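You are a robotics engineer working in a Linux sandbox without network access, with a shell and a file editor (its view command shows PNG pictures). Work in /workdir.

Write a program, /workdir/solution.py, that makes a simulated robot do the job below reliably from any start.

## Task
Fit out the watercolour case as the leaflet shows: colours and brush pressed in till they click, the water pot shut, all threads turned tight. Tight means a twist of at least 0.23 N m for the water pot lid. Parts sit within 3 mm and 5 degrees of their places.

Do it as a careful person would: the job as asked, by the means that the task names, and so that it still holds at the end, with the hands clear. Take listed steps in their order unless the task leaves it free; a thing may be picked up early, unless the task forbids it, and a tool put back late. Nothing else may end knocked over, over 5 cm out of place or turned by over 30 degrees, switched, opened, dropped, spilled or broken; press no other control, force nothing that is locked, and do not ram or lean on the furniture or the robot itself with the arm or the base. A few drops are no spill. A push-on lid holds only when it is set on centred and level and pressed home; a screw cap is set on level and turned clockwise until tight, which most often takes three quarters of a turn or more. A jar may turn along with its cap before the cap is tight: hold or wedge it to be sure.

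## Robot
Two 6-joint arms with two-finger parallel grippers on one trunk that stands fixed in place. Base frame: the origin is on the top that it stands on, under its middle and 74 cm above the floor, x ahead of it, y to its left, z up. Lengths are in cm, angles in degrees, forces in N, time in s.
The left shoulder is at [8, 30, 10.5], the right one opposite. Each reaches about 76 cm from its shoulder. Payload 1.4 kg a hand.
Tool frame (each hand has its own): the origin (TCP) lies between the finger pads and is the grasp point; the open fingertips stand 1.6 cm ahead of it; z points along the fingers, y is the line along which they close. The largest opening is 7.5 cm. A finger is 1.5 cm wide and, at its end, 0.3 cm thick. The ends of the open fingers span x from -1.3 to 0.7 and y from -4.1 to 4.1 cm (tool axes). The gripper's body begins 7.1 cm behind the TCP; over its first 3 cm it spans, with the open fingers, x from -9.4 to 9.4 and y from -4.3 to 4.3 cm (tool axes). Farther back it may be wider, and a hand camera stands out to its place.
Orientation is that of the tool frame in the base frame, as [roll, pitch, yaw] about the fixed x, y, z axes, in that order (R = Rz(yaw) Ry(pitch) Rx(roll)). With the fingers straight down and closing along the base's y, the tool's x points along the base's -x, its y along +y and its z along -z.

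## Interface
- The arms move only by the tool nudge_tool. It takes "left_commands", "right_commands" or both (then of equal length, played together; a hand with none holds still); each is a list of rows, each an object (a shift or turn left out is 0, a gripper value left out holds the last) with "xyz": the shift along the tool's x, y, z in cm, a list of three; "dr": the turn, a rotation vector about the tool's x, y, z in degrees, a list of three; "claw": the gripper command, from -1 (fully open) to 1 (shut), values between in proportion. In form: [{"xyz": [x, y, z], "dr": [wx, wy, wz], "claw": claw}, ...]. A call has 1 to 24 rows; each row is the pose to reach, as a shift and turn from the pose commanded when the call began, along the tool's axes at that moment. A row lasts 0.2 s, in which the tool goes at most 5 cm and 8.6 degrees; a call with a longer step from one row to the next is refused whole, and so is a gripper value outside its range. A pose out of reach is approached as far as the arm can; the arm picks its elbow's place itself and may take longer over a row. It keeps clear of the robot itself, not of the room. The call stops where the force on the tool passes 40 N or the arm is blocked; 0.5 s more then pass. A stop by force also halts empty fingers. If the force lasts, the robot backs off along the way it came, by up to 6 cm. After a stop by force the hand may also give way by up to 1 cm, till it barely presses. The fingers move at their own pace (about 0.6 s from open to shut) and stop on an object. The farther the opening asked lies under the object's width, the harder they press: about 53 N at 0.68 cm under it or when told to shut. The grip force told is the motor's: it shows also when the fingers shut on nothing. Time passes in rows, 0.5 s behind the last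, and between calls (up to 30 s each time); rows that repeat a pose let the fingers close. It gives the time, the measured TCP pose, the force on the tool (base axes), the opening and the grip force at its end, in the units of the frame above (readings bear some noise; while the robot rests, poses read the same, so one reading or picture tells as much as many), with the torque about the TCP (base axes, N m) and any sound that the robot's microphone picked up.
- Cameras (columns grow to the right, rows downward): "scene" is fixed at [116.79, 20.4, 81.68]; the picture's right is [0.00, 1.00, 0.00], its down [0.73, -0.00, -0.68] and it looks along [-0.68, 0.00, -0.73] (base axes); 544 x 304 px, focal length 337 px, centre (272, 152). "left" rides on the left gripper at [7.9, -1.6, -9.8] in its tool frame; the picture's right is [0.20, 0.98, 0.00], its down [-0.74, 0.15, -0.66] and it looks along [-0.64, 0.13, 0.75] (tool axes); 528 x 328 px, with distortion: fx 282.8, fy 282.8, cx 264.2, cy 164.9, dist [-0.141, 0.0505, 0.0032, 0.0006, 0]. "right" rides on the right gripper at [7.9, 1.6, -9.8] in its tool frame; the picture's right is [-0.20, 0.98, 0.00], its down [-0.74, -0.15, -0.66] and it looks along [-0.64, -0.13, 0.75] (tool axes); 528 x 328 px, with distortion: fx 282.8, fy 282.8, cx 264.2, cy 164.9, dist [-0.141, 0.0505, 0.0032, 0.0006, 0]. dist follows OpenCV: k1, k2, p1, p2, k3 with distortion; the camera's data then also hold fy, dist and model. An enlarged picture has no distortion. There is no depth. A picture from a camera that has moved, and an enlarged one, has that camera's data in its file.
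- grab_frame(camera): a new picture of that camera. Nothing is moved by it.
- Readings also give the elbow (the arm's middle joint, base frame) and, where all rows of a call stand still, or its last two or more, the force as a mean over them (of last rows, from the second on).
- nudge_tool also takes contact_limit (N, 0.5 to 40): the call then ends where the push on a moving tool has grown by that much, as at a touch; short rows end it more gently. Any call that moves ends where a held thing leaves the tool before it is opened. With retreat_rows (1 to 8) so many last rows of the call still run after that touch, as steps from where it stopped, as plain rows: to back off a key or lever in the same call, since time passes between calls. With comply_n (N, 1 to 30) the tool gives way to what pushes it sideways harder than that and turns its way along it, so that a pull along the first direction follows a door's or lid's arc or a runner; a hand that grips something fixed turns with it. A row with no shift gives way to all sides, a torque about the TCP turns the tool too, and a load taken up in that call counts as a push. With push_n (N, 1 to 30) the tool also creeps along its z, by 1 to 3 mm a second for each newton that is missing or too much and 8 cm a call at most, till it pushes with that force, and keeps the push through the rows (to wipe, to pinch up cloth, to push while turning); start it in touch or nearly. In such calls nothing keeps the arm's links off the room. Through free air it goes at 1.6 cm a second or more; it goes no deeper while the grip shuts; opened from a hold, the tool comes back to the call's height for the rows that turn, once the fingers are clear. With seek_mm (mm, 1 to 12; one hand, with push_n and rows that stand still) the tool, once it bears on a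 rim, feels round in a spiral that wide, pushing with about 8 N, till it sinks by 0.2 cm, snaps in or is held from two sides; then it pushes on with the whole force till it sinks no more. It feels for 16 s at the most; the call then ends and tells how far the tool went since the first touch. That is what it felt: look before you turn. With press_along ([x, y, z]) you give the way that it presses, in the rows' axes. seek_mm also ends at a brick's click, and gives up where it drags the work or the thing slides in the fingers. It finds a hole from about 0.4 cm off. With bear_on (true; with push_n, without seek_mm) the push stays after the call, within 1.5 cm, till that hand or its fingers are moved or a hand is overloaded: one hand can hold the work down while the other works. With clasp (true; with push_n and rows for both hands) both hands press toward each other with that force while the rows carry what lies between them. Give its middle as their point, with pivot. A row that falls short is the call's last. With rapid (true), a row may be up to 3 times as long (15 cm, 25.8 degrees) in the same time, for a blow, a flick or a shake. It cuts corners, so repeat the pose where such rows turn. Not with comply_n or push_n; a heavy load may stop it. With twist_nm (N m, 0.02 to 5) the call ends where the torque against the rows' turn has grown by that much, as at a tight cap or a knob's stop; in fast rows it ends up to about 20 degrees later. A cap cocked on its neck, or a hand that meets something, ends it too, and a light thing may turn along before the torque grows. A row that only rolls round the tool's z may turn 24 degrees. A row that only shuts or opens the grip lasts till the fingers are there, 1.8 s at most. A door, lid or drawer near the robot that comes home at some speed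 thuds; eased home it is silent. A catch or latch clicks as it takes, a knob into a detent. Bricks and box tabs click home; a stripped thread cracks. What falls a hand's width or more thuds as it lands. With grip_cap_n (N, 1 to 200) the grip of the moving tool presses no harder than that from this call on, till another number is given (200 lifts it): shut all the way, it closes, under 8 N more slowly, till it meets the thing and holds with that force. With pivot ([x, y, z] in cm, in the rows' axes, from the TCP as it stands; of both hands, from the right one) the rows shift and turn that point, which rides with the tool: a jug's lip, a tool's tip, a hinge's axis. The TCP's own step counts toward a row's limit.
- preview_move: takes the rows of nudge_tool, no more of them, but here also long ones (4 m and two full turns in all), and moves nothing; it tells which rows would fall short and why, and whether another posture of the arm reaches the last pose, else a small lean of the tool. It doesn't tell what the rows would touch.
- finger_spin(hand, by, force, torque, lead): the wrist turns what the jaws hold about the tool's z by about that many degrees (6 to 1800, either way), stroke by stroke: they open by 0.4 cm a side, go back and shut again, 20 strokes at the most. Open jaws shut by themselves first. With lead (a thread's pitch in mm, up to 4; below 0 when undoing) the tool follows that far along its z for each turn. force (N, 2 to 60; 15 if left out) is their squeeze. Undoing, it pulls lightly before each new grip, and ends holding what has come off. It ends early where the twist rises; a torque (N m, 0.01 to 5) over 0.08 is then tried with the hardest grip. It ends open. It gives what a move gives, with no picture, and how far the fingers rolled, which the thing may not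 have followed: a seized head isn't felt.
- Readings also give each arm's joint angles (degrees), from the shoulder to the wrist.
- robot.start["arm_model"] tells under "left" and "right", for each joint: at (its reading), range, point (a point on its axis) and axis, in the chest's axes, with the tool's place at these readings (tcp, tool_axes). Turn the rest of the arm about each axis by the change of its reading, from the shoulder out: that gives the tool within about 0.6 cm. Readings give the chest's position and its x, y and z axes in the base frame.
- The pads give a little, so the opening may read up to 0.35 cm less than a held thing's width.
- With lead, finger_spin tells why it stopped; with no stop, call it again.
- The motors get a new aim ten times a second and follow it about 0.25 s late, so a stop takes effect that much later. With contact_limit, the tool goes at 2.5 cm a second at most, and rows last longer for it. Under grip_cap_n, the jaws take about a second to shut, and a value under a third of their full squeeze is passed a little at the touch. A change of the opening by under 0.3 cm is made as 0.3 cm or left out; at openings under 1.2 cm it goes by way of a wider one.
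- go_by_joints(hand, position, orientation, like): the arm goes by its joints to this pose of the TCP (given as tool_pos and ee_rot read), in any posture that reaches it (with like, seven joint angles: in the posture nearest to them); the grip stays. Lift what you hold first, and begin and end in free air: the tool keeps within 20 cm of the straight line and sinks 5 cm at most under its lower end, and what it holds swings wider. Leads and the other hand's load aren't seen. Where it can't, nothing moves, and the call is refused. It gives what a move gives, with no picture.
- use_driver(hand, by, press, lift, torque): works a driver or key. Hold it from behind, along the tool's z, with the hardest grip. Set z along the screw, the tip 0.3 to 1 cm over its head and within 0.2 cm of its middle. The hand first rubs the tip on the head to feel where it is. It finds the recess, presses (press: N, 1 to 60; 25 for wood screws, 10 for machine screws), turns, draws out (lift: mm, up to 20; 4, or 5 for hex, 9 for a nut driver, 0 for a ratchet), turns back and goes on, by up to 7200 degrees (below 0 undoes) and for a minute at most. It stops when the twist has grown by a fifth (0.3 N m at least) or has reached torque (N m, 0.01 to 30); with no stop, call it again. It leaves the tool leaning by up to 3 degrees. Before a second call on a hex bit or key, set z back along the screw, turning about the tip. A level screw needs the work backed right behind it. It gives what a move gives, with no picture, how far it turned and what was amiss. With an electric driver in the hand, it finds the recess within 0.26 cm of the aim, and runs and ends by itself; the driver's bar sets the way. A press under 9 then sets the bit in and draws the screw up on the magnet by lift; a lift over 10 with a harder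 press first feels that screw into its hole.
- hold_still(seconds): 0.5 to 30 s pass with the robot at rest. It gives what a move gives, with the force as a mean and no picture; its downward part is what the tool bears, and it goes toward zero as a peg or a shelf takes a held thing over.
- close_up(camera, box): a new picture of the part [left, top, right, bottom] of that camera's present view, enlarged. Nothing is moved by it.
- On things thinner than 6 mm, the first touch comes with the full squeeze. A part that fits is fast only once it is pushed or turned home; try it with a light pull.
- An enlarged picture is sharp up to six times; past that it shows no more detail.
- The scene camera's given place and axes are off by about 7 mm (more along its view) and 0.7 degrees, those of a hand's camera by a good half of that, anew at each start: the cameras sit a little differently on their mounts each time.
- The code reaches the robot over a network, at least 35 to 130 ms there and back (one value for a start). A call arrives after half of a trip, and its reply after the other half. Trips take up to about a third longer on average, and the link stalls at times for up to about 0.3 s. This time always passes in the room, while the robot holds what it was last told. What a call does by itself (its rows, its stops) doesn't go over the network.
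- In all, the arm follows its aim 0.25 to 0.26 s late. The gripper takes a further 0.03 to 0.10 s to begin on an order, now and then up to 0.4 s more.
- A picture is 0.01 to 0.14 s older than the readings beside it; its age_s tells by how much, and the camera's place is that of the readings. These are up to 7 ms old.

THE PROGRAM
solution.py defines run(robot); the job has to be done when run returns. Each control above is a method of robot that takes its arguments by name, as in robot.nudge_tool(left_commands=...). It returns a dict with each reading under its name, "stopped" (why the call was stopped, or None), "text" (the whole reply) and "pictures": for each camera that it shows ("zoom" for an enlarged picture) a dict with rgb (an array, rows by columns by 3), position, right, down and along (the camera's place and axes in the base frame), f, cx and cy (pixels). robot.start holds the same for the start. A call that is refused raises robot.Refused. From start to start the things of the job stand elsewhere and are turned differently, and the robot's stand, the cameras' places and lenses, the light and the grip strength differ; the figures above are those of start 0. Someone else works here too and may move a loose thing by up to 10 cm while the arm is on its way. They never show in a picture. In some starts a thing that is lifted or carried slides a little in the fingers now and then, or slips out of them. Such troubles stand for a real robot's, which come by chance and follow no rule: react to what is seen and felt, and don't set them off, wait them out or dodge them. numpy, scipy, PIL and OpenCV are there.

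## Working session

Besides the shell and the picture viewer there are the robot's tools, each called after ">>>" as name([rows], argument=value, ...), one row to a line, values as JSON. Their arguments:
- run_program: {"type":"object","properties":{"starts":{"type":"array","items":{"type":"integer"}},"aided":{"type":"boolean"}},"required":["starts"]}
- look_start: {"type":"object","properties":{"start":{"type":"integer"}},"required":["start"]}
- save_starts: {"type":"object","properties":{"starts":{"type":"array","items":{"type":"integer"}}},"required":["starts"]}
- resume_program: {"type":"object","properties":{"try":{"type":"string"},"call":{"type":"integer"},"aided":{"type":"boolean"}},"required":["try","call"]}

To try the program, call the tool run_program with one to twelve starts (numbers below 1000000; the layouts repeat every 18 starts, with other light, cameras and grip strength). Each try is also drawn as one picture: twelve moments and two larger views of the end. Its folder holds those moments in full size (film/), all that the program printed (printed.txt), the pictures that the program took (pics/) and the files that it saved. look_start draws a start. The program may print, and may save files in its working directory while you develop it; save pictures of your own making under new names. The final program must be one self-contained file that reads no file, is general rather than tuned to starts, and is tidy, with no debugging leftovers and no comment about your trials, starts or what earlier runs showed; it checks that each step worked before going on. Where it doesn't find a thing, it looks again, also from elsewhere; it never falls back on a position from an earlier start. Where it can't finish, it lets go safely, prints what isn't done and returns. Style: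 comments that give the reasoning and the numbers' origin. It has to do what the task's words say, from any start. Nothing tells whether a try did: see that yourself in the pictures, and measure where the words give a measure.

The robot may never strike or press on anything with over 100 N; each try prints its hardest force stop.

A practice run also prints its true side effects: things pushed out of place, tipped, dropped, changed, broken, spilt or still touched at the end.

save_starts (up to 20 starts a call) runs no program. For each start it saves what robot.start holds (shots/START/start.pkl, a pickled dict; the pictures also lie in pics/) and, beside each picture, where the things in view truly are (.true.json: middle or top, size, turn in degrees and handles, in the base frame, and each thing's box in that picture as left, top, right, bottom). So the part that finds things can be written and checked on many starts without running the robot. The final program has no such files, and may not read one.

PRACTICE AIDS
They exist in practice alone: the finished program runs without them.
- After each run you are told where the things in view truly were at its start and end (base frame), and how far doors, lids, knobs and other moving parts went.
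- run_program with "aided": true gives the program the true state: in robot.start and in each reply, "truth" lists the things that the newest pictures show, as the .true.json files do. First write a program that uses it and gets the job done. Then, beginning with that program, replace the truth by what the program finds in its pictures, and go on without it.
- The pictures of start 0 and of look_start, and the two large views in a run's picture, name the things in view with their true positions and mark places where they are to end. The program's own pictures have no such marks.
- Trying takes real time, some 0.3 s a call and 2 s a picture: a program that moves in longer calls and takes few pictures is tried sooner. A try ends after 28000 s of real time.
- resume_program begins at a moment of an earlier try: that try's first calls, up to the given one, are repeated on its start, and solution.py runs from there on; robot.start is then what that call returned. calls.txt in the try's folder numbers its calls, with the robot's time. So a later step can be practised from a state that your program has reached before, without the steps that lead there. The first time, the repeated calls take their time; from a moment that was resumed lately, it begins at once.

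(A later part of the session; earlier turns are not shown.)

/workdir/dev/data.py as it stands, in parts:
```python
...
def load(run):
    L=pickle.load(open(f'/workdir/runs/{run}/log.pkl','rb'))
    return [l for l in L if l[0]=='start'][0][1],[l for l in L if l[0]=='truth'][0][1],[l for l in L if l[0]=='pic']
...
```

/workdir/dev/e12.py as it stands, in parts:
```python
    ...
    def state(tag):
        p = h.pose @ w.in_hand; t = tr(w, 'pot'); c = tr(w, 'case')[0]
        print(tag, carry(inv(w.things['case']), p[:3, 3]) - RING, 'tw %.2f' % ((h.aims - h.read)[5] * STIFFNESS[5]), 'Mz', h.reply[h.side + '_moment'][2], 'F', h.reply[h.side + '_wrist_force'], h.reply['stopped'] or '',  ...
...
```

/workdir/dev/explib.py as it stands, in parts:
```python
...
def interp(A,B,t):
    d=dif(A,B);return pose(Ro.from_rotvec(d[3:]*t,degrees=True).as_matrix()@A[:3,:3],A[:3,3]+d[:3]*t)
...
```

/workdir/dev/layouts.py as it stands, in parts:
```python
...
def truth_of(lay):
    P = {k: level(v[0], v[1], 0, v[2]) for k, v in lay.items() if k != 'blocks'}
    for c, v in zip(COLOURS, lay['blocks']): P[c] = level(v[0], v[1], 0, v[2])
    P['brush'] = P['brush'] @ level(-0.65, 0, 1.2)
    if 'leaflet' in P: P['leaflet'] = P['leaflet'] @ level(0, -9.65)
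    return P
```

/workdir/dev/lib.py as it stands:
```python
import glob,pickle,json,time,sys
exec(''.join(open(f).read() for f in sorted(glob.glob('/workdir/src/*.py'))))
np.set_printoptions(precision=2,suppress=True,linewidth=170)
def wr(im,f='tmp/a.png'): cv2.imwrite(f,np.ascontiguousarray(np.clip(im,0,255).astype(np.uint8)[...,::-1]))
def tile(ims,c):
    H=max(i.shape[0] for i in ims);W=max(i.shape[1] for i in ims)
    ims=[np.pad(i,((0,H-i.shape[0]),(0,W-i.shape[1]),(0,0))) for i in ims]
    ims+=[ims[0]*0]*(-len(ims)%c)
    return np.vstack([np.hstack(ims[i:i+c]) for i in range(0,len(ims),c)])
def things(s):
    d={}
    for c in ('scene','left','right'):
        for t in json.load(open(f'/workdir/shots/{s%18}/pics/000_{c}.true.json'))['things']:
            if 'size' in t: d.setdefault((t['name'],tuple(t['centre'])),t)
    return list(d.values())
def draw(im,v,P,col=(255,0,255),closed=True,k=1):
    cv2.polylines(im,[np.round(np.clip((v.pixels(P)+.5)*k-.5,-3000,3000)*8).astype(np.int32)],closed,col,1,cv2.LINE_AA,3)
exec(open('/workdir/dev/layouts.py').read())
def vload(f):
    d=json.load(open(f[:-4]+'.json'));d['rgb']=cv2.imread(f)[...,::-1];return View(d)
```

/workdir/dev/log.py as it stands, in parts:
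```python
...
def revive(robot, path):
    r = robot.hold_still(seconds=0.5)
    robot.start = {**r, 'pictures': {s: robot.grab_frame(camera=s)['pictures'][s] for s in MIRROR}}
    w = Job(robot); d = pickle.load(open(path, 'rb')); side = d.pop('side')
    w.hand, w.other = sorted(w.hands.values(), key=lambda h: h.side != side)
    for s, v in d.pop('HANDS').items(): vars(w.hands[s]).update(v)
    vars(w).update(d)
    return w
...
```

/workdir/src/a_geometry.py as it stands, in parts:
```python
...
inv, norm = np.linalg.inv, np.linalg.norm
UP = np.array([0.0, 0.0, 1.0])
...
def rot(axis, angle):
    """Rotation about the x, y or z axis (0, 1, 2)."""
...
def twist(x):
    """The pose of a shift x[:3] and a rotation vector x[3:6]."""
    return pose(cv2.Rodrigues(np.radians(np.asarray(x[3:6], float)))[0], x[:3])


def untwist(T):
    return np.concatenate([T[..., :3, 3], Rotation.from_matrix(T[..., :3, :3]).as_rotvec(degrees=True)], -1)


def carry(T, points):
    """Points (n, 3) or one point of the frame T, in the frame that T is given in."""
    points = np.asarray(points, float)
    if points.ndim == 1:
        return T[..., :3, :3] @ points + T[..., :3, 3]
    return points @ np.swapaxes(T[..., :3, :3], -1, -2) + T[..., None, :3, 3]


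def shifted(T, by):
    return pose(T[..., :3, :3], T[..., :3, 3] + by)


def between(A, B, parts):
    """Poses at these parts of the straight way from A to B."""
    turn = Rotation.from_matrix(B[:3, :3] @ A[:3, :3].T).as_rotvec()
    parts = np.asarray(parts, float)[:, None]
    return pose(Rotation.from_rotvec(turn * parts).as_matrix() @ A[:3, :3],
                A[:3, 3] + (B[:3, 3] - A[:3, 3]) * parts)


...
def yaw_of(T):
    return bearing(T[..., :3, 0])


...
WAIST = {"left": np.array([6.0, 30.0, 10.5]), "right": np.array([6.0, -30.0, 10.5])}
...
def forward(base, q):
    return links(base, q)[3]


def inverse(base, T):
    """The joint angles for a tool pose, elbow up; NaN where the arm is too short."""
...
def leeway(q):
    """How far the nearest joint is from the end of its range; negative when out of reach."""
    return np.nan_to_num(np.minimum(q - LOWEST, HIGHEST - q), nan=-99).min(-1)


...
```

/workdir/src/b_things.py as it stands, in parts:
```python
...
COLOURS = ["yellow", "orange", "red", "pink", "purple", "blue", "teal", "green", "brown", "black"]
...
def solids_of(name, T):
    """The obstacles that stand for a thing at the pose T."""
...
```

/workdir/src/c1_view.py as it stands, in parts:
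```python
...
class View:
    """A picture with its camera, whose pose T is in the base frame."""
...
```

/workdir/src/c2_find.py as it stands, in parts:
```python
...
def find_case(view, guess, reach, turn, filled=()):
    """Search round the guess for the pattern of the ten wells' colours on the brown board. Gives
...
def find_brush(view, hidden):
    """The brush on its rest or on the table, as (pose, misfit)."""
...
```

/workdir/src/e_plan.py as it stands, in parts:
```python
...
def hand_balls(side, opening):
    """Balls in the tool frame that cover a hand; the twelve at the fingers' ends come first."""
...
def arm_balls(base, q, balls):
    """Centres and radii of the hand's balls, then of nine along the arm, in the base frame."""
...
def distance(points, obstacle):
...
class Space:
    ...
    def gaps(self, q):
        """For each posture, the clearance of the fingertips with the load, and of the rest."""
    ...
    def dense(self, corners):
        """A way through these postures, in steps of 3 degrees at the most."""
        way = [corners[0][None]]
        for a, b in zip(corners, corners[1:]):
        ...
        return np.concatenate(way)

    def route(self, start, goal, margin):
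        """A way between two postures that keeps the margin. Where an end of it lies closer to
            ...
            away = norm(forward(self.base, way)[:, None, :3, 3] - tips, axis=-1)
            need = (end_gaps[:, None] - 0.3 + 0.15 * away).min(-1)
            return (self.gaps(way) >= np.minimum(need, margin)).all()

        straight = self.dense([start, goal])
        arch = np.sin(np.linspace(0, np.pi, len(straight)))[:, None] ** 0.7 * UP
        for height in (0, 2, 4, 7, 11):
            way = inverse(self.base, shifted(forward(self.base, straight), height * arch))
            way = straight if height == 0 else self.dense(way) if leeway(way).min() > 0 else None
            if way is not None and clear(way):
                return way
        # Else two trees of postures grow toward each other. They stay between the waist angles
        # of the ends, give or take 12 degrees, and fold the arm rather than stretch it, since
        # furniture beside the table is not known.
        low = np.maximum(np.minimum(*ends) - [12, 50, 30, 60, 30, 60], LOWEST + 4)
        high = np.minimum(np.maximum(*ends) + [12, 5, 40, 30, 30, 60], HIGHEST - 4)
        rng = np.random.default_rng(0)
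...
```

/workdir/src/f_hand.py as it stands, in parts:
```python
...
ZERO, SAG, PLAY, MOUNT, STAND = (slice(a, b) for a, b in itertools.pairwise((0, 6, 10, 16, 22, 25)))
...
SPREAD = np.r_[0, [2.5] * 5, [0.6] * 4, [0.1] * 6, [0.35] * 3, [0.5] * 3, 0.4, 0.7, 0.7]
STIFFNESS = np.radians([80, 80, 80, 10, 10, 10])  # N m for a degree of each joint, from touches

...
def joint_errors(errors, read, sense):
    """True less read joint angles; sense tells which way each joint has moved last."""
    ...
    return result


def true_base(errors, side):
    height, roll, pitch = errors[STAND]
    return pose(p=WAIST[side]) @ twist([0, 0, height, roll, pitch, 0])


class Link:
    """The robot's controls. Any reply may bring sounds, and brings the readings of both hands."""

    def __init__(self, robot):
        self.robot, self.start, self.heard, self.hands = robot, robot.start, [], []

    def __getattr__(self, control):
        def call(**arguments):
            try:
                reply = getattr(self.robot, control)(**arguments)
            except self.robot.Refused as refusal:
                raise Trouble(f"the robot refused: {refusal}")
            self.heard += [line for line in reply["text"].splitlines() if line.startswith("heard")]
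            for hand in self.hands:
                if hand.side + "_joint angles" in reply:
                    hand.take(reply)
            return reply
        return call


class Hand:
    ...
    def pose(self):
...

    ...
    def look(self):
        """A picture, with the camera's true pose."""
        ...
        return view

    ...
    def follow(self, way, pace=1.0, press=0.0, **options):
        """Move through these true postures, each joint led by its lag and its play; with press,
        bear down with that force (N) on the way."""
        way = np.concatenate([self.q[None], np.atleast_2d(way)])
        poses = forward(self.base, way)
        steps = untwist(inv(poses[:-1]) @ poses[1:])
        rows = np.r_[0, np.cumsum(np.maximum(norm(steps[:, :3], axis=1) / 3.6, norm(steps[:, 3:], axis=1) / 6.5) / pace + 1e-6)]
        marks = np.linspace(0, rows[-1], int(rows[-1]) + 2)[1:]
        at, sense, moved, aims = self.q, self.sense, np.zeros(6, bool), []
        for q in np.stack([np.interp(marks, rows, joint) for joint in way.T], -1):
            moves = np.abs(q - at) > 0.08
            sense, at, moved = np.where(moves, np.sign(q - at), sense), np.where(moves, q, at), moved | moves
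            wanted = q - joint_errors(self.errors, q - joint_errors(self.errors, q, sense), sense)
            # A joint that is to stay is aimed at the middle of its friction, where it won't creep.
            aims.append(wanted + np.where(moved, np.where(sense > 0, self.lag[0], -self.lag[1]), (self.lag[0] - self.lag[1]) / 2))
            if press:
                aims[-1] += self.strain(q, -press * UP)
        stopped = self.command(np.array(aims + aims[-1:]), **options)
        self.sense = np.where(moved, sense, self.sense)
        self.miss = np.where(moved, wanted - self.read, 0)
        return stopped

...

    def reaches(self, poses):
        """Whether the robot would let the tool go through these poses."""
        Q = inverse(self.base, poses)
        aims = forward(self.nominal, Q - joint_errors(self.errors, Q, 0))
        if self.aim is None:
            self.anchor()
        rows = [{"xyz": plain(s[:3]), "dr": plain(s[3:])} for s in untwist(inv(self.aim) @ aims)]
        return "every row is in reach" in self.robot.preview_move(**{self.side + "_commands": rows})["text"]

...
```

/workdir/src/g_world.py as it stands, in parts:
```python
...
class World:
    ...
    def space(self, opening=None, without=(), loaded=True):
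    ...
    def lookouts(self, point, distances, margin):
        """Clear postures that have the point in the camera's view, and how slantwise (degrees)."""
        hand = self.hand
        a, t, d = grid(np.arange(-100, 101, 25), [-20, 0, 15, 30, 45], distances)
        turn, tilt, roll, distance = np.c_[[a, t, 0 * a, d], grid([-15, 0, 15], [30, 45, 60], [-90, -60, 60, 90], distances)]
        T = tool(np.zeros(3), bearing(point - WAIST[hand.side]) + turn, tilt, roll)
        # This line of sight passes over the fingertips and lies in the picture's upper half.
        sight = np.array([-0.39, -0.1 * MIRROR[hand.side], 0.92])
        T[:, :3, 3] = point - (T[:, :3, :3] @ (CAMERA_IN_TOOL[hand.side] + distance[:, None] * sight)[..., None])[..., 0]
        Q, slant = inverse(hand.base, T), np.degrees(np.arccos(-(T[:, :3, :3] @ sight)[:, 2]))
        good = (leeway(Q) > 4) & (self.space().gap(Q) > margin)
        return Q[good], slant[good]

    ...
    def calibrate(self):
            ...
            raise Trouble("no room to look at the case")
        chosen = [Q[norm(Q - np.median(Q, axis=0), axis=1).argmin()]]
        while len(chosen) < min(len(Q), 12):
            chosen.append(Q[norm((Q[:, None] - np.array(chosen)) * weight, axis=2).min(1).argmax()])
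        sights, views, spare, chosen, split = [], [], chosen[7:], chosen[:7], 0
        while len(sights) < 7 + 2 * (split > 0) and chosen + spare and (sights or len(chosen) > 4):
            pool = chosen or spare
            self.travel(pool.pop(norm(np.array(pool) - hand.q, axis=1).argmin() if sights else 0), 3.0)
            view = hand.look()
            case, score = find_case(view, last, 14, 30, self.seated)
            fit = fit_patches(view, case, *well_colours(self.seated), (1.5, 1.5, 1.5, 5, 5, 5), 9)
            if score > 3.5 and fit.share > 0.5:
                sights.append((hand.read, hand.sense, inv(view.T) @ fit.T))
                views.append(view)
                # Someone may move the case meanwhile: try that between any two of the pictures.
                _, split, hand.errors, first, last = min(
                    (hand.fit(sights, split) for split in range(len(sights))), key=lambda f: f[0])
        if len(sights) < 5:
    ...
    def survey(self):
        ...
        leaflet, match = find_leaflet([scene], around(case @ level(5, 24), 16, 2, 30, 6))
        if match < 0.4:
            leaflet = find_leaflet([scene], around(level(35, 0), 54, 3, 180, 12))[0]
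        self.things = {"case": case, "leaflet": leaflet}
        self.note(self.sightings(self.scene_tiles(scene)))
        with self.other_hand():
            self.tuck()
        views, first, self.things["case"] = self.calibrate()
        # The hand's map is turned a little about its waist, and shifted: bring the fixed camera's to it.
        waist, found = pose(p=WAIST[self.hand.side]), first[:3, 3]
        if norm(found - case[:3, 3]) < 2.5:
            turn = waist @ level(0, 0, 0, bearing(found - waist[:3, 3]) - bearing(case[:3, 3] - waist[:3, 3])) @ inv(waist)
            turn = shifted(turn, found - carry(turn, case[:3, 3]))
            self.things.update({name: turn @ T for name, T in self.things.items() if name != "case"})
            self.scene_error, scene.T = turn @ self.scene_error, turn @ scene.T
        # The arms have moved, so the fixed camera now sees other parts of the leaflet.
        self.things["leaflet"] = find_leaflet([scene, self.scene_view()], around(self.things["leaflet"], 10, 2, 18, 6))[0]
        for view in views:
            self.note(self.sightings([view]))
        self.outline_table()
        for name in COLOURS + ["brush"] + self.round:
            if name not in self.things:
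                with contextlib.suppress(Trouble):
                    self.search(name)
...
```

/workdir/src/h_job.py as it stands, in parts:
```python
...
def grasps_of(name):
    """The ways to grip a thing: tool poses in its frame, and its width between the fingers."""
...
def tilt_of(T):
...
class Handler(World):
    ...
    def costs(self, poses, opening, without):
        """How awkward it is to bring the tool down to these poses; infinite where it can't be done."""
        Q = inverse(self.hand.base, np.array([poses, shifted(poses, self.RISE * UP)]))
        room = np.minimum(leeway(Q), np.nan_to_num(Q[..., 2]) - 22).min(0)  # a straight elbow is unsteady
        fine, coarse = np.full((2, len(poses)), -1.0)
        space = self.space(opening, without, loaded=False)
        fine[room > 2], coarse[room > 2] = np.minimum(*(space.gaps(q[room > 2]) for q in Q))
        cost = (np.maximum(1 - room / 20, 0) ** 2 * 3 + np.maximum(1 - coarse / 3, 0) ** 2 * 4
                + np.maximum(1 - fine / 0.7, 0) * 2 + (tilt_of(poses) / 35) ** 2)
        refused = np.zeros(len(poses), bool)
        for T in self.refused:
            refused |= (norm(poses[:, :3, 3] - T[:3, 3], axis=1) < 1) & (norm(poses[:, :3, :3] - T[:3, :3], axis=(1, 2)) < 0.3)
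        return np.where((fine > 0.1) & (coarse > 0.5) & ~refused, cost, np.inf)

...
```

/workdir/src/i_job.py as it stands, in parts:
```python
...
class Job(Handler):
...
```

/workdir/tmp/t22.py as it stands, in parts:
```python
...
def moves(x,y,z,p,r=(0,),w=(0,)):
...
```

>>> resume_program(try="027_start41", call=101)

```text
start 41: the program ran to its end; ended at 162 s after 69 calls; force stops 0; side effects: none; picture: runs/031_start41/film.png
truly, at the start (base frame, cm): watercolour case middle [48.5, 29.7, 1.5], turned 40.0 degrees; water pot middle [58.8, 47.7, 2.2], turned 28.0 degrees; watercolour block middle [51.0, 12.9, 0.8], turned 36.0 degrees; watercolour block middle [18.1, 7.3, 0.8], turned 45.0 degrees; watercolour block middle [20.7, 11.7, 0.8], turned 61.0 degrees; watercolour block middle [71.9, 38.3, 0.8], turned 57.0 degrees; watercolour block middle [25.3, 15.3, 0.8], turned 31.0 degrees; watercolour block middle [74.6, 44.7, 0.8], turned 67.0 degrees; watercolour block middle [46.8, 7.1, 0.8], turned 46.0 degrees; watercolour block middle [37.6, 11.0, 0.8], turned 32.0 degrees; watercolour block middle [62.9, 21.7, 0.8], turned 51.0 degrees; watercolour block middle [40.8, 3.4, 0.8], turned 66.0 degrees; water pot lid middle [65.6, 40.7, 0.7], turned -142.0 degrees; travel brush middle [40.4, 38.6, 1.8], turned 37.0 degrees; brush rest middle [39.8, 38.2, 0.9], turned 37.0 degrees; watercolour leaflet middle [30.6, 54.8, 13.3], turned 35.0 degrees
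truly, at the end (base frame, cm): watercolour case middle [48.5, 29.7, 1.5], turned 40.0 degrees; water pot middle [58.8, 47.7, 2.2], turned 28.0 degrees; watercolour block middle [51.0, 12.9, 0.8], turned 36.0 degrees; watercolour block middle [18.1, 7.3, 0.8], turned 45.0 degrees; watercolour block middle [20.7, 11.7, 0.8], turned 61.0 degrees; watercolour block middle [71.9, 38.3, 0.8], turned 57.0 degrees; watercolour block middle [49.3, 36.1, 1.9], turned 40.0 degrees; watercolour block middle [74.6, 44.7, 0.8], turned 67.0 degrees; watercolour block middle [46.8, 7.1, 0.8], turned 46.0 degrees; watercolour block middle [37.6, 11.0, 0.8], turned 32.0 degrees; watercolour block middle [62.9, 21.7, 0.8], turned 51.0 degrees; watercolour block middle [40.8, 3.4, 0.8], turned 66.0 degrees; water pot lid middle [65.6, 40.7, 0.7], turned -142.0 degrees; travel brush middle [40.4, 38.6, 1.8], turned 37.0 degrees; brush rest middle [39.8, 38.2, 0.9], turned 37.0 degrees; watercolour leaflet middle [30.6, 54.8, 13.3], turned 35.0 degrees
op 4.0 [-16.59  -9.22] read change [ 0.04 -0.01  0.58 -0.    0.22  0.13]
  STOP 7 105.3 stopped in row 5 (left hand): the arm was blocked; the commanded pose is now the measured one
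op 4.0 [22.68 12.14] read change [-0.02 -0.02  0.59  0.04 -0.06 -0.04]
op 0.6 [-18.64 -13.  ] read change [ 0.   -0.05  1.48 -0.61  0.39  0.35]
op 0.6 [19.9  15.05] read change [ 0.02  0.02 -1.17  0.66 -0.3  -0.15]
op 0.0 [-14.5  -11.15] read change [ 0.02 -0.02  0.45 -0.12  0.49  0.4 ]
op 0.0 [19.62 13.8 ] read change [ 0.02  0.01  0.25  0.04 -0.12 -0.41]
0 4.0 [-0.23  0.58] read change [-0.02  0.01 -0.03  0.   -0.09 -0.08]
1 4.0 [ 0.19 -0.06] read change [ 0.03  0.04 -0.12  0.09 -0.05 -0.  ]
2 4.0 [-0.18 -0.03] read change [-0.01 -0.04  0.09 -0.15  0.01 -0.02]
3 4.0 [1.19 0.08] read change [0.01 0.   0.01 0.21 0.06 0.03]
4 4.0 [0.21 2.74] read change [ 0.04 -0.    0.06 -0.05 -0.25  0.05]
5 4.0 [-2.35  0.32] read change [ 0.01  0.06 -0.18  0.19  0.04 -0.39]
```

```bash
cd /workdir && sed -n '32,50p' runs/027_start41/calls.txt | tr '\n' ';'; cat > dev/e15.py <<'E'
def run(robot):
    w = revive(robot, '/workdir/runs/027_start41/state_0032.pkl'); h = w.hand; h.grip = 1; print(h.opening)
    up = np.array([0, -12, 0, 0, 0, 0]); A = np.array([13.51, 31.4, 82.89, 23.43, 14.2, 105.42]) + up; B = np.array([1.95, 63.31, 37.73, 35.07, -3.4, 87.14]) + up
    ims = []
    def blk():
        r = w.robot.grab_frame(camera='left'); ims.append(w.robot.grab_frame(camera='scene')['pictures']['scene']['rgb'])
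        return [np.array(t['centre']) - h.pose[:3, 3] for t in r['truth'] if 'block' in t['name'] and t['centre'][2] > 5]
    def check(tag):
        print(h.reply['text'].splitlines()[0:2], h.reply['t'])
        a = blk(); w.robot.hold_still(seconds=0.5); print(tag, a, blk())
    S = w.space(); h.follow(S.route(h.q, A, 2)); check('start')
    for pace in (1, 0.5, 0.25):
        for goal in (B, A):
            h.follow(S.dense([h.q, goal]), pace); check(pace)
    cv2.imwrite('seq.png', np.vstack([np.hstack(ims[2:4]), np.hstack(ims[4:6])])[..., ::-1])
E
./mk dev/log.py dev/e15.py
```

```text
32 29.4 s grab_frame;33 35.5 s nudge_tool;34 35.6 s preview_move;35 35.6 s grab_frame;36 36.9 s nudge_tool;37 37.8 s nudge_tool;38 38.8 s nudge_tool;39 40.2 s nudge_tool;40 41.6 s nudge_tool;41 44.3 s nudge_tool;42 44.4 s preview_move;43 44.4 s grab_frame;44 45.8 s nudge_tool;45 46.8 s nudge_tool;46 47.7 s nudge_tool;47 48.7 s nudge_tool;48 49.6 s nudge_tool;49 50.6 s nudge_tool;50 50.6 s grab_frame;
```

>>> resume_program(try="027_start41", call=46, aided=true)

```text
start 41: the program ran to its end; ended at 79 s after 46 calls; force stops 0; side effects: pancase purple is still touched; picture: runs/032_start41/film.png
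truly, at the start (base frame, cm): watercolour case middle [48.5, 29.7, 1.5], turned 40.0 degrees; water pot middle [58.8, 47.7, 2.2], turned 28.0 degrees; watercolour block middle [51.0, 12.9, 0.8], turned 36.0 degrees; watercolour block middle [18.1, 7.3, 0.8], turned 45.0 degrees; watercolour block middle [20.7, 11.7, 0.8], turned 61.0 degrees; watercolour block middle [71.9, 38.3, 0.8], turned 57.0 degrees; watercolour block middle [25.3, 15.3, 0.8], turned 31.0 degrees; watercolour block middle [74.6, 44.7, 0.8], turned 67.0 degrees; watercolour block middle [46.8, 7.1, 0.8], turned 46.0 degrees; watercolour block middle [37.6, 11.0, 0.8], turned 32.0 degrees; watercolour block middle [62.9, 21.7, 0.8], turned 51.0 degrees; watercolour block middle [40.8, 3.4, 0.8], turned 66.0 degrees; water pot lid middle [65.6, 40.7, 0.7], turned -142.0 degrees; travel brush middle [40.4, 38.6, 1.8], turned 37.0 degrees; brush rest middle [39.8, 38.2, 0.9], turned 37.0 degrees; watercolour leaflet middle [30.6, 54.8, 13.3], turned 35.0 degrees
truly, at the end (base frame, cm): watercolour case middle [48.5, 29.7, 1.5], turned 40.0 degrees; water pot middle [58.8, 47.7, 2.2], turned 28.0 degrees; watercolour block middle [51.0, 12.9, 0.8], turned 36.0 degrees; watercolour block middle [18.1, 7.3, 0.8], turned 45.0 degrees; watercolour block middle [20.7, 11.7, 0.8], turned 61.0 degrees; watercolour block middle [71.9, 38.3, 0.8], turned 57.0 degrees; watercolour block middle [60.4, 43.1, 21.0], turned -85.0 degrees; watercolour block middle [74.6, 44.7, 0.8], turned 67.0 degrees; watercolour block middle [46.8, 7.1, 0.8], turned 46.0 degrees; watercolour block middle [37.6, 11.0, 0.8], turned 32.0 degrees; watercolour block middle [62.9, 21.7, 0.8], turned 51.0 degrees; watercolour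 block middle [40.8, 3.4, 0.8], turned 66.0 degrees; water pot lid middle [65.6, 40.7, 0.7], turned -142.0 degrees; travel brush middle [40.4, 38.6, 1.8], turned 37.0 degrees; brush rest middle [39.8, 38.2, 0.9], turned 37.0 degrees; watercolour leaflet middle [30.6, 54.8, 13.3], turned 35.0 degrees
3.09
['t: 54.8', 'left_tool_pos: [59.65, 43.24, 19.76]'] 54.8
start [array([-0.84, -0.31, -0.85])] [array([-0.84, -0.31, -0.86])]
['t: 57.6', 'left_tool_pos: [70.72, 37.05, 17.05]'] 57.6
1 [array([-0.47, -0.34,  3.53])] [array([-1.41, -0.3 , -1.3 ])]
['t: 60.4', 'left_tool_pos: [59.53, 43.48, 19.35]'] 60.4
1 [array([-2.51, -0.65, -5.45])] [array([-0.89, -0.25, -0.84])]
['t: 64.0', 'left_tool_pos: [70.6, 37.24, 18.84]'] 64.0
0.5 [array([-0.96, -0.08,  0.85])] [array([-1.27, -0.09, -1.1 ])]
['t: 67.5', 'left_tool_pos: [59.16, 43.28, 18.6]'] 67.5
0.5 [array([-1.1 , -0.35, -1.56])] [array([-0.94, -0.3 , -0.86])]
['t: 72.5', 'left_tool_pos: [70.56, 37.44, 19.23]'] 72.5
0.25 [array([-1.31, -0.05, -1.22])] [array([-1.35, -0.07, -1.21])]
['t: 77.5', 'left_tool_pos: [59.66, 43.29, 19.74]'] 77.5
0.25 [array([-0.85, -0.25, -0.83])] [array([-0.84, -0.24, -0.85])]
```

```bash
cd /workdir && cat dev/layouts.py | cut -c1-200 | head -30; ls runs/0[12]*/*.pkl | grep -v state_0 | tr '\n' ' '; cat dev/pics.py | head -40
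```

```text
LAYOUTS={0: {'blocks': [[51.6, 10.6, 32.0], [34.1, 2.2, 56.0], [24.4, 10.3, 75.0], [68.8, 44.0, 57.0], [18.4, 20.9, 61.0], [81.0, 39.8, 73.0], [35.4, 13.5, 72.0], [27.0, 16.9, 21.0], [64.9, 30.8, 37.0
def truth_of(lay):
    P = {k: level(v[0], v[1], 0, v[2]) for k, v in lay.items() if k != 'blocks'}
    for c, v in zip(COLOURS, lay['blocks']): P[c] = level(v[0], v[1], 0, v[2])
    P['brush'] = P['brush'] @ level(-0.65, 0, 1.2)
    if 'leaflet' in P: P['leaflet'] = P['leaflet'] @ level(0, -9.65)
    return P
runs/010_start0/log.pkl runs/011_start36/log.pkl runs/011_start37/log.pkl runs/011_start43/log.pkl runs/011_start45/log.pkl runs/012_start1/log.pkl runs/012_start1/state.pkl runs/012_start2/log.pkl runs/012_start2/state.pkl runs/019_start4/log.pkl runs/019_start4/state.pkl runs/020_start4/log.pkl runs/020_start4/state.pkl runs/021_start10/calib.pkl runs/021_start10/log.pkl runs/021_start10/state.pkl runs/022_start10/log.pkl runs/022_start10/on.pkl runs/022_start10/state.pkl runs/023_start10/log.pkl runs/023_start10/state.pkl runs/024_start10/log.pkl runs/024_start10/state.pkl runs/025_start21/log.pkl runs/025_start21/state.pkl runs/027_start40/log.pkl runs/027_start40/moves.pkl runs/027_start40/state.pkl runs/027_start41/log.pkl runs/027_start41/moves.pkl runs/027_start41/state.pkl runs/027_start41/state_1043.pkl runs/027_start42/log.pkl runs/027_start42/moves.pkl runs/027_start42/state.pkl from dev.lib import *
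import re,os
def run_views(pattern='runs/0*', hand=True, scene=True):
    """(tag, view, things) for logged hand pictures and scene zooms"""
    for d in sorted(glob.glob(pattern)):
        s=int(d.split('start')[1])
        if scene:
            for f in sorted(glob.glob(d+'/pics/*_zoom.png')):
                yield f, vload(f), truth_of(LAYOUTS[s%18]), 3.5
        if hand and os.path.exists(d+'/log.pkl'):
            try: L=[l for l in pickle.load(open(d+'/log.pkl','rb')) if isinstance(l,tuple) and l[0]=='pic' and len(l)>5]
            except Exception as e: continue
            for i,l in enumerate(L):
                if isinstance(l[5],dict) and i>7: yield f'{d}:{i}', View(l[1]), l[5], 2.0
def shot_views():
    for d in sorted(glob.glob('shots/*')):
        s=int(d.split('/')[1])
        for c in ('scene','left','right'):
            yield d+c, vload(f'{d}/pics/000_{c}.png'), truth_of(LAYOUTS[s%18]), 4.0
```

```bash
cd /workdir && cat > tmp/d6.py <<'E'
from dev.lib import *
fs=['runs/012_start1/state.pkl','runs/012_start2/state.pkl','runs/019_start4/state.pkl','runs/021_start10/calib.pkl','runs/021_start10/state.pkl','runs/025_start21/state.pkl']+[sorted(glob.glob(f'runs/027_start{s}/state_*.pkl'))[1] for s in (40,41,42)]
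for f in fs:
    try: st=pickle.load(open(f,'rb'))
    except Exception as e: print(f,e); continue
    s=int(f.split('start')[1].split('/')[0]); tr=truth_of(LAYOUTS[s%18])
    if not isinstance(st,dict): print(f,type(st),[type(x) for x in st]); continue
    side=st.get('side'); e=st['HANDS'][side]['errors'] if 'HANDS' in st else st.get('errors')
    if e is None: print(f,st.keys()); continue
    th=st['things']; n=[k for k in COLOURS+['lid','pot'] if k in th and norm(th[k][:2,3]-tr[k][:2,3])<3.5]
    w=WAIST[side][:2]; A=np.array([tr[k][:2,3] for k in n])-w; B=np.array([th[k][:2,3] for k in n])-w
    r=least_squares(lambda x:(A@rot(2,x[2])[:2,:2].T+x[:2]-B).ravel(),np.zeros(3),loss='soft_l1',f_scale=.2)
    q0=np.array([0,25,75,80,0,0.]); d=forward(true_base(e,side),q0+joint_errors(e,q0,0))[:3,3]-forward(pose(p=WAIST[side]),q0)[:3,3]
    print(f,side,len(n),'shift,turn',r.x,'res %.2f'%np.abs(r.fun).mean(),'home err',d,'shift at home',(rot(2,r.x[2])[:2,:2]@[34,0]-[34,0]+r.x[:2]),'\n    ',e[:10],e[16:])
E
./py tmp/d6.py
```

```text
runs/012_start1/state.pkl right 11 shift,turn [ 0.74 -0.04  0.25] res 0.21 home err [ 1.41  0.58 -0.58] shift at home [0.73 0.11] 
     [ 0.    1.02 -1.2  -2.43 -1.54  1.61  0.11  0.31 -0.16  1.1 ] [-0.15  0.27 -0.76 -0.37 -0.44 -0.14 -0.33 -0.28 -0.32]
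runs/012_start2/state.pkl left 10 shift,turn [ 0.77  0.09 -0.8 ] res 0.08 home err [ 0.91 -0.35  0.08] shift at home [ 0.77 -0.39] 
     [ 0.    0.18 -0.6  -1.89  2.2   3.8   0.38  0.38  0.51  0.17] [-0.06  0.26 -0.12 -0.62 -0.52 -0.18 -0.03  0.17 -0.68]
runs/019_start4/state.pkl right 11 shift,turn [-0.24  0.43 -0.18] res 0.05 home err [-0.09  0.   -0.22] shift at home [-0.24  0.32] 
     [0.  0.  0.  0.  0.  0.  0.3 0.3 0.3 0.3] [0. 0. 0. 0. 0. 0. 0. 0. 0.]
runs/021_start10/calib.pkl right 10 shift,turn [0.63 0.22 1.14] res 0.15 home err [0.56 0.79 0.08] shift at home [0.62 0.9 ] 
     [ 0.    0.02 -0.54 -0.96 -2.74 -0.1   0.78  0.13  0.19 -0.04] [ 0.22  0.56  0.88  0.01  0.45  0.22 -0.17 -0.11 -0.82]
runs/021_start10/state.pkl right 10 shift,turn [0.68 0.29 1.12] res 0.15 home err [0.56 0.79 0.08] shift at home [0.67 0.96] 
     [ 0.    0.02 -0.54 -0.96 -2.74 -0.1   0.78  0.13  0.19 -0.04] [ 0.22  0.56  0.88  0.01  0.45  0.22 -0.17 -0.11 -0.82]
runs/025_start21/state.pkl right 11 shift,turn [-0.54  0.29 -0.14] res 0.17 home err [-0.54  0.2   0.  ] shift at home [-0.54  0.21] 
     [ 0.   -0.46  0.68  0.42  0.17  3.22  0.58  0.28  0.21  0.04] [-0.39  0.34  0.09  0.32 -0.28  0.05 -0.01  0.02 -0.51]
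runs/027_start40/state_0038.pkl right 12 shift,turn [ 0.02  0.   -0.3 ] res 0.18 home err [-0.01 -0.19  0.02] shift at home [ 0.02 -0.18] 
     [ 0.    0.04 -0.17 -0.04 -0.06 -2.67  0.58  0.25  0.13 -0.4 ] [-0.11  0.31  0.79  0.18 -0.04 -0.06 -0.13  0.04 -0.74]
runs/027_start41/state_0032.pkl left 11 shift,turn [2.15 0.05 0.08] res 0.13 home err [ 2.22  0.32 -0.1 ] shift at home [2.15 0.1 ] 
     [ 0.   -0.29 -0.55 -4.71  0.64  6.44  0.4   0.04  0.22  0.19] [ 0.23 -0.26  0.79  0.33  0.08  0.08 -0.05 -0.36 -0.05]
runs/027_start42/state_0071.pkl right 12 shift,turn [-0.28  0.17 -0.12] res 0.23 home err [-0.49  0.02  0.08] shift at home [-0.28  0.09] 
     [ 0.    0.37 -0.24  1.11  0.21  1.16  0.38  0.34  0.37  0.05] [-0.27 -0.29 -1.1   0.26 -0.22 -0.   -0.2   0.22 -0.97]
```

```bash
cd /workdir && cat > tmp/d7.py <<'E'
from dev.lib import *
st=pickle.load(open('runs/027_start41/state_0032.pkl','rb')); e=st['HANDS']['left']['errors']; base=true_base(e,'left')
nom=pose(p=WAIST['left']); phys=shifted(base,np.array([2.15,.1,0]))
up = np.array([0, -12, 0, 0, 0, 0]); A = np.array([13.51, 31.4, 82.89, 23.43, 14.2, 105.42]) + up; B = np.array([1.95, 63.31, 37.73, 35.07, -3.4, 87.14]) + up
way=np.linspace(A,B,17); P=forward(base,way); b=inverse(phys,P)-way; print(b[::4])
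obs={(1,0):4.85,(1,1):-4.6,(.5,0):1.95,(.5,1):-.7,(.25,0):0,(.25,1):0}
for R in (3,4,5,6,8):
  out=[]
  for (pace,back),o in obs.items():
    w=way[::-1] if back else way; Pp=forward(base,w); s=untwist(inv(Pp[:-1])@Pp[1:])
    rows=np.r_[0,np.cumsum(np.maximum(norm(s[:,:3],axis=1)/3.6,norm(s[:,3:],axis=1)/6.5)/pace)]; T=(int(rows[-1])+1)*.2
    bb=b[::-1] if back else b; cur=bb[0].copy()
    for t in np.arange(0,T+.7-.25-.12,.02):
        tgt=np.array([np.interp(t/T*rows[-1],rows,x) for x in bb.T]); cur+=np.clip(tgt-cur,-R*.02,R*.02)
    out.append(round((forward(phys,w[-1]+cur)[2,3]-Pp[-1][2,3]),2))
  print(R,out,list(obs.values()))
E
./py tmp/d7.py
```

```text
[[ 0.58 -4.8   6.24 -1.36  0.47  0.35]
 [ 0.4  -5.24  7.53 -2.25  0.32  0.23]
 [ 0.24 -5.93  9.27 -3.33  0.19  0.14]
 [ 0.1  -7.01 11.76 -4.75  0.08  0.05]
 [-0.03 -8.72 15.51 -6.79 -0.02 -0.02]]
3 [np.float64(3.05), np.float64(-3.44), np.float64(2.71), np.float64(-2.78), np.float64(0.77), np.float64(-0.0)] [4.85, -4.6, 1.95, -0.7, 0, 0]
4 [np.float64(3.41), np.float64(-3.45), np.float64(1.6), np.float64(-1.26), np.float64(-0.0), np.float64(-0.0)] [4.85, -4.6, 1.95, -0.7, 0, 0]
5 [np.float64(2.86), np.float64(-2.9), np.float64(0.63), np.float64(-0.0), np.float64(-0.0), np.float64(-0.0)] [4.85, -4.6, 1.95, -0.7, 0, 0]
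6 [np.float64(2.03), np.float64(-2.02), np.float64(-0.0), np.float64(-0.0), np.float64(-0.0), np.float64(-0.0)] [4.85, -4.6, 1.95, -0.7, 0, 0]
8 [np.float64(0.59), np.float64(-0.25), np.float64(-0.0), np.float64(-0.0), np.float64(-0.0), np.float64(-0.0)] [4.85, -4.6, 1.95, -0.7, 0, 0]
```

```bash
cd /workdir && cat > tmp/edit2.py <<'E'
from dev.ed import *
cut('f_hand','def true_base(','class Link','''def true_base(errors, side):
    """Where the arm with these errors has to stand for its TCP to be read right in the home
    posture, as it is on this robot."""
    height, roll, pitch = errors[STAND]
    base = pose(p=WAIST[side]) @ twist([0, 0, height, roll, pitch, 0])
    off = forward(base, HOME + joint_errors(errors, HOME, 0)) - forward(pose(p=WAIST[side]), HOME)
    return shifted(base, -off[:3, 3] * [1, 1, 0])


''')
sub('f_hand','''STIFFNESS = np''','''HOME = np.array([0.0, 25, 75, 80, 0, 0])  # the posture that the arms start in
STIFFNESS = np''')
sub('f_hand','''        rows = np.r_[0, np.cumsum(np.maximum(norm(steps[:, :3], axis=1) / 3.6, norm(steps[:, 3:], axis=1) / 6.5) / pace + 1e-6)]
''','''        rows = np.max([norm(steps[:, :3], axis=1) / 3.6, norm(steps[:, 3:], axis=1) / 6.5, np.abs(np.diff(way, axis=0)).max(1) / 8], axis=0)
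        # The real joints differ from the model's by the base's shift, most of all at a stretch. If that
        # difference changes by over 0.7 degrees a row, the hand strays from its readings by centimetres.
        drift = np.nan_to_num(np.abs(np.diff(inverse(self.nominal, poses) - way, axis=0)), nan=1.5).max(1)
        rows = np.r_[0, np.cumsum(np.maximum(rows / pace, drift / 0.4) + 1e-6)]
''')
sub('f_hand','''    def reaches(self, poses):''','''    def room(self, Q):
        """How far postures are from the joints' ends, and from an elbow so straight that it is unsteady."""
        real = inverse(self.nominal, forward(self.base, Q))
        return np.minimum(leeway(Q), np.nan_to_num(np.minimum(Q, real)[..., 2]) - 22)

    def reaches(self, poses):''')
sub('h_job','''        room = np.minimum(leeway(Q), np.nan_to_num(Q[..., 2]) - 22).min(0)  # a straight elbow is unsteady
''','''        room = self.hand.room(Q).min(0)
''')
sub('g_world','good = (leeway(Q) > 4) &','good = (hand.room(Q) > 6) &')
sub('g_world','''            view = hand.look()
            case, score = find_case(view, last''','''            self.robot.hold_still(seconds=0.5)  # till the errors are known, the moves can't be paced by them
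            view = hand.look()
            case, score = find_case(view, last''')
cut('g_world',"        # The hand's map is turned a little","        # The arms have moved",'''        # The fixed camera is off by more than the hand's, unless the case was moved in between.
        if norm(first[:3, 3] - case[:3, 3]) < 2.5:
            shift = pose(p=first[:3, 3] - case[:3, 3])
            self.things.update({name: shift @ T for name, T in self.things.items() if name != "case"})
            self.scene_error, scene.T = shift @ self.scene_error, shift @ scene.T
''')
sub('e_plan','''self.dense(way) if leeway(way).min() > 0 else None''','''self.dense(way) if way[:, 2].min() > min(*ends[:, 2], 45) - 1 else None''')
E
./py tmp/edit2.py; cat >> dev/lib.py <<'E'

class Fake:
    class Refused(Exception): pass
    def __init__(self, s): self.start = pickle.load(open(f'/workdir/shots/{s}/start.pkl', 'rb'))
def load(run, call, pic=None):
    """a Job from a saved state, without a robot; the hands stand tucked, or as in the logged moves"""
    d0 = glob.glob(f'/workdir/runs/{run}')[0]
    d = pickle.load(open(f'{d0}/state_{call:04d}.pkl' if call is not None else f'{d0}/state.pkl', 'rb'))
    w = Job(Fake(0)); side = d.pop('side')
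    w.hand, w.other = sorted(w.hands.values(), key=lambda h: h.side != side)
    for s, v in d.pop('HANDS').items(): vars(w.hands[s]).update(v)
    vars(w).update(d)
    t = 1e9 if call is None else float(open(f'{d0}/calls.txt').read().splitlines()[max(call - 1, 0)].split()[1]) + .2
    for m in pickle.load(open(f'{d0}/moves.pkl', 'rb')):
        if m['t'] <= t: w.hands[m['side']].read = m['read']
    return w
def pics(run): return [l for l in pickle.load(open(glob.glob(f'/workdir/runs/{run}')[0] + '/log.pkl', 'rb')) if l[0] == 'pic']
def why(w, poses, opening, without):
    """which obstacle limits each pose"""
    for T in poses:
        for up in (0, w.RISE):
            q = inverse(w.hand.base, shifted(T, up * UP))
            if not w.hand.room(q) > 0: print('  tilt %.0f up %d reach' % (tilt_of(T), up), q); continue
            pts, rad = arm_balls(w.hand.base, q, hand_balls(w.hand.side, opening))
            g = {n: min((distance(pts, o) - rad).min() for o in solids_of(n, P)) for n, P in w.things.items() if n not in without}
            n = min(g, key=g.get); k = min(((distance(pts, o) - rad).min(), (distance(pts, o) - rad).argmin()) for o in solids_of(n, w.things[n]))[1]
            print('  tilt %.0f up %d' % (tilt_of(T), up), q, n, '%.1f' % g[n], 'ball', k, len(rad), w.space(opening, without, False).gaps(q).T)
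E
cat > tmp/d8.py <<'E'
from dev.lib import *
for run,call in (('027_start42',350),('027_start41',969)):
    w=load(run,call); print(run,w.things['brush'][:3,3],yaw_of(w.things['brush']),w.things['leaflet'][:3,3],yaw_of(w.things['leaflet']),len(w.refused))
    G,_=grasps_of('brush'); k=np.flatnonzero(np.isin(np.round(tilt_of(G)),[0,15]))
    why(w,w.things['brush']@G[k],2.8,['brush'])
E
./py tmp/d8.py
```

```text
027_start42 [ 33.62 -24.     0.  ] -90.5443061991187 [ 42.18 -22.32   0.  ] -83.36089080372977 1
  tilt 15 up 0 [ -5.79   8.52 125.98  47.84 -14.62  84.58] rest -0.2 ball 3 48 [[-0.17  1.15]]
  tilt 15 up 4 [ -5.74   4.63 120.28  57.43 -14.62  84.63] rest 2.9 ball 0 48 [[2.88 4.94]]
  tilt 0 up 0 [  3.47   6.26 124.29  50.44   0.16  94.02] rest -0.2 ball 3 48 [[-0.17  2.02]]
  tilt 0 up 4 [  3.5    2.99 118.04  59.95   0.16  94.04] rest 2.7 ball 0 48 [[2.74 5.71]]
  tilt 15 up 0 [ 13.11   8.14 120.61  55.87  14.56 104.12] rest -0.2 ball 0 48 [[-0.17  1.59]]
  tilt 15 up 4 [ 13.11   5.18 114.25  65.18  14.56 104.12] rest 2.8 ball 0 48 [[2.79 5.49]]
  tilt 15 up 0 [ 28.52  17.69 114.68  56.    12.81 -60.12] rest -0.2 ball 9 48 [[-0.17  0.93]]
  tilt 15 up 4 [ 28.49  14.23 109.27  64.86  12.81 -60.16] rest 2.9 ball 9 48 [[2.86 4.88]]
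  tilt 0 up 0 [ 20.95  10.32 119.64  51.03  -0.14 -68.51] rest -0.2 ball 6 48 [[-0.17  1.57]]
  tilt 0 up 4 [ 20.93   7.19 113.52  60.28  -0.14 -68.53] rest 2.8 ball 9 48 [[2.81 5.54]]
  tilt 15 up 0 [ 11.92   5.99 123.01  48.68 -14.62 -77.11] rest -0.2 ball 6 48 [[-0.17  2.19]]
  tilt 15 up 4 [ 11.92   2.97 116.59  58.13 -14.62 -77.11] rest 2.9 ball 9 48 [[2.94 6.11]]
027_start41 [42.76 39.83  0.  ] 36.675943726705036 [37.91 47.5   0.  ] 35.94411500722328 0
  tilt 15 up 0 reach [ 18.45  61.2   41.13  91.89   4.3  -17.73]
  tilt 15 up 4 reach [ 18.42  64.64  25.25 104.31   4.31 -17.76]
  tilt 0 up 0 [ 16.66  41.66  72.35  65.94  -0.36 -20.02] rest -0.2 ball 6 48 [[-0.18  1.54]]
  tilt 0 up 4 [ 16.63  40.53  65.12  74.3   -0.36 -20.05] rest 3.3 ball 9 48 [[3.26 4.96]]
  tilt 15 up 0 [ 14.35  27.54  94.14  44.35  -5.99 -21.55] rest -0.2 ball 6 48 [[-0.18  2.34]]
  tilt 15 up 4 [ 14.31  25.42  87.92  52.7   -6.   -21.58] rest 3.4 ball 9 48 [[3.36 5.81]]
  tilt 15 up 0 reach [  8.64  14.34 118.48  33.86  -7.34 152.86]
  tilt 15 up 4 reach [  8.59  10.65 113.08  42.95  -7.35 152.82]
  tilt 0 up 0 reach [ 11.89  23.78 100.76  55.44  -0.36 155.22]
  tilt 0 up 4 reach [ 11.85  21.29  94.8   63.89  -0.36 155.18]
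  tilt 15 up 0 reach [ 14.67  36.54  79.95  77.42   5.22 158.59]
  tilt 15 up 4 reach [ 14.64  35.08  73.12  85.7    5.22 158.55]
```

```bash
cd /workdir && cat > tmp/d9.py <<'E'
from dev.lib import *
ims=[]
for run in ('027_start42','027_start41','027_start40'):
  L=pics(run); last=None
  for k,l in enumerate(L):
    if 'brush' in l[7]: break
    v=View(l[1]); f=find_brush(v,lambda p:False)
    if f:
        T,m=min(f,key=lambda x:x[1]); 
        best={h:min([x[1] for x in f if x[0][2,3]==h],default=9) for h in (1.2,0)}
        bad=T[2,3]==0
        print(run,k,l[4],T[:3,3],'%.0f'%yaw_of(T),'d %.0f'%norm(v.eye-T[:3,3]),np.array(list(best.values())),'BAD' if bad else '')
        if bad and len(ims)<6:
            im=l[1]['rgb'].copy(); draw(im,v,carry(T,np.array([[-8,-.6,.6],[4.5,-.6,.6],[4.5,.6,.6],[-8,.6,.6]]))); ims.append(im)
wr(tile(ims,3))
E
./py tmp/d9.py
```

```text
027_start42 3 survey [ 34.04 -25.01   1.2 ] -91 d 28 [0.16 0.46] 
027_start42 7 survey [ 35.34 -25.56   0.  ] -91 d 36 [9.   0.55] BAD
027_start42 11 survey [ 33.96 -25.05   1.2 ] -90 d 39 [0.35 9.  ] 
027_start42 12 survey [ 33.95 -25.13   1.2 ] -90 d 42 [0.17 0.45] 
027_start42 53 brush [ 33.62 -24.     0.  ] -91 d 20 [9.   0.44] BAD
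027_start42 54 ready_other_hand [ 32.85 -24.15   1.2 ] -92 d 37 [0.26 0.37] 
027_start42 56 ready_other_hand [ 35.13 -25.87   1.2 ] -90 d 40 [0.15 0.35] 
027_start42 57 ready_other_hand [ 34.47 -25.46   1.2 ] -91 d 37 [0.1  0.39] 
027_start42 58 ready_other_hand [ 34.82 -25.52   1.2 ] -91 d 31 [0.13 0.36] 
027_start41 2 survey [40.91 38.32  1.2 ] 38 d 31 [0.34 0.5 ] 
027_start41 3 survey [42.29 39.98  0.  ] 37 d 28 [0.43 0.32] BAD
027_start41 132 ready_other_hand [40.34 38.07  1.2 ] 37 d 35 [0.1  0.27] 
027_start41 133 ready_other_hand [40.6  37.98  1.2 ] 37 d 52 [0.09 0.31] 
027_start40 5 survey [ 44.98 -28.1    1.2 ] -40 d 25 [0.45 0.69] 
027_start40 6 survey [ 44.48 -27.87   1.2 ] -40 d 34 [0.18 0.4 ] 
027_start40 7 survey [ 44.32 -27.64   1.2 ] -40 d 26 [0.17 9.  ] 
027_start40 8 survey [ 44.29 -27.46   1.2 ] -40 d 22 [0.32 0.93] 
027_start40 12 purple [ 44.43 -27.71   1.2 ] -40 d 26 [0.09 9.  ] 
027_start40 32 yellow [ 44.35 -27.72   1.2 ] -40 d 28 [0.03 9.  ] 
027_start40 75 blue [164.4  -46.55   1.2 ] -6 d 106 [0.59 9.  ] 
027_start40 78 blue [168.05 -50.71   0.  ] -10 d 131 [9.   0.35] BAD
027_start40 81 blue [ 44.24 -27.57   1.2 ] -40 d 27 [0.23 0.55] 
027_start40 82 blue [ 44.27 -27.71   1.2 ] -40 d 37 [0.2  0.42] 
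027_start40 83 blue [ 44.3 -27.6   1.2] -40 d 34 [0.11 0.45] 
027_start40 108 blue [ 44.16 -27.52   1.2 ] -40 d 28 [0.11 0.53] 
027_start40 109 blue [ 44.28 -27.75   1.2 ] -40 d 37 [0.13 0.4 ] 
027_start40 110 blue [ 44.38 -27.64   1.2 ] -40 d 35 [0.08 0.45] 
027_start40 126 blue [165.51 -43.98   0.  ] 177 d 107 [9.   0.65] BAD
027_start40 133 blue [ 44.28 -27.68   1.2 ] -40 d 37 [0.2  0.55] 
027_start40 134 blue [ 44.31 -27.61   1.2 ] -40 d 35 [0.12 0.45] 
027_start40 158 blue [126.16 -22.24   1.2 ] -1 d 92 [0.45 9.  ] 
027_start40 159 blue [ 44.33 -27.7    1.2 ] -40 d 37 [0.31 0.45] 
027_start40 160 blue [ 44.31 -27.62   1.2 ] -40 d 34 [0.09 9.  ] 
```

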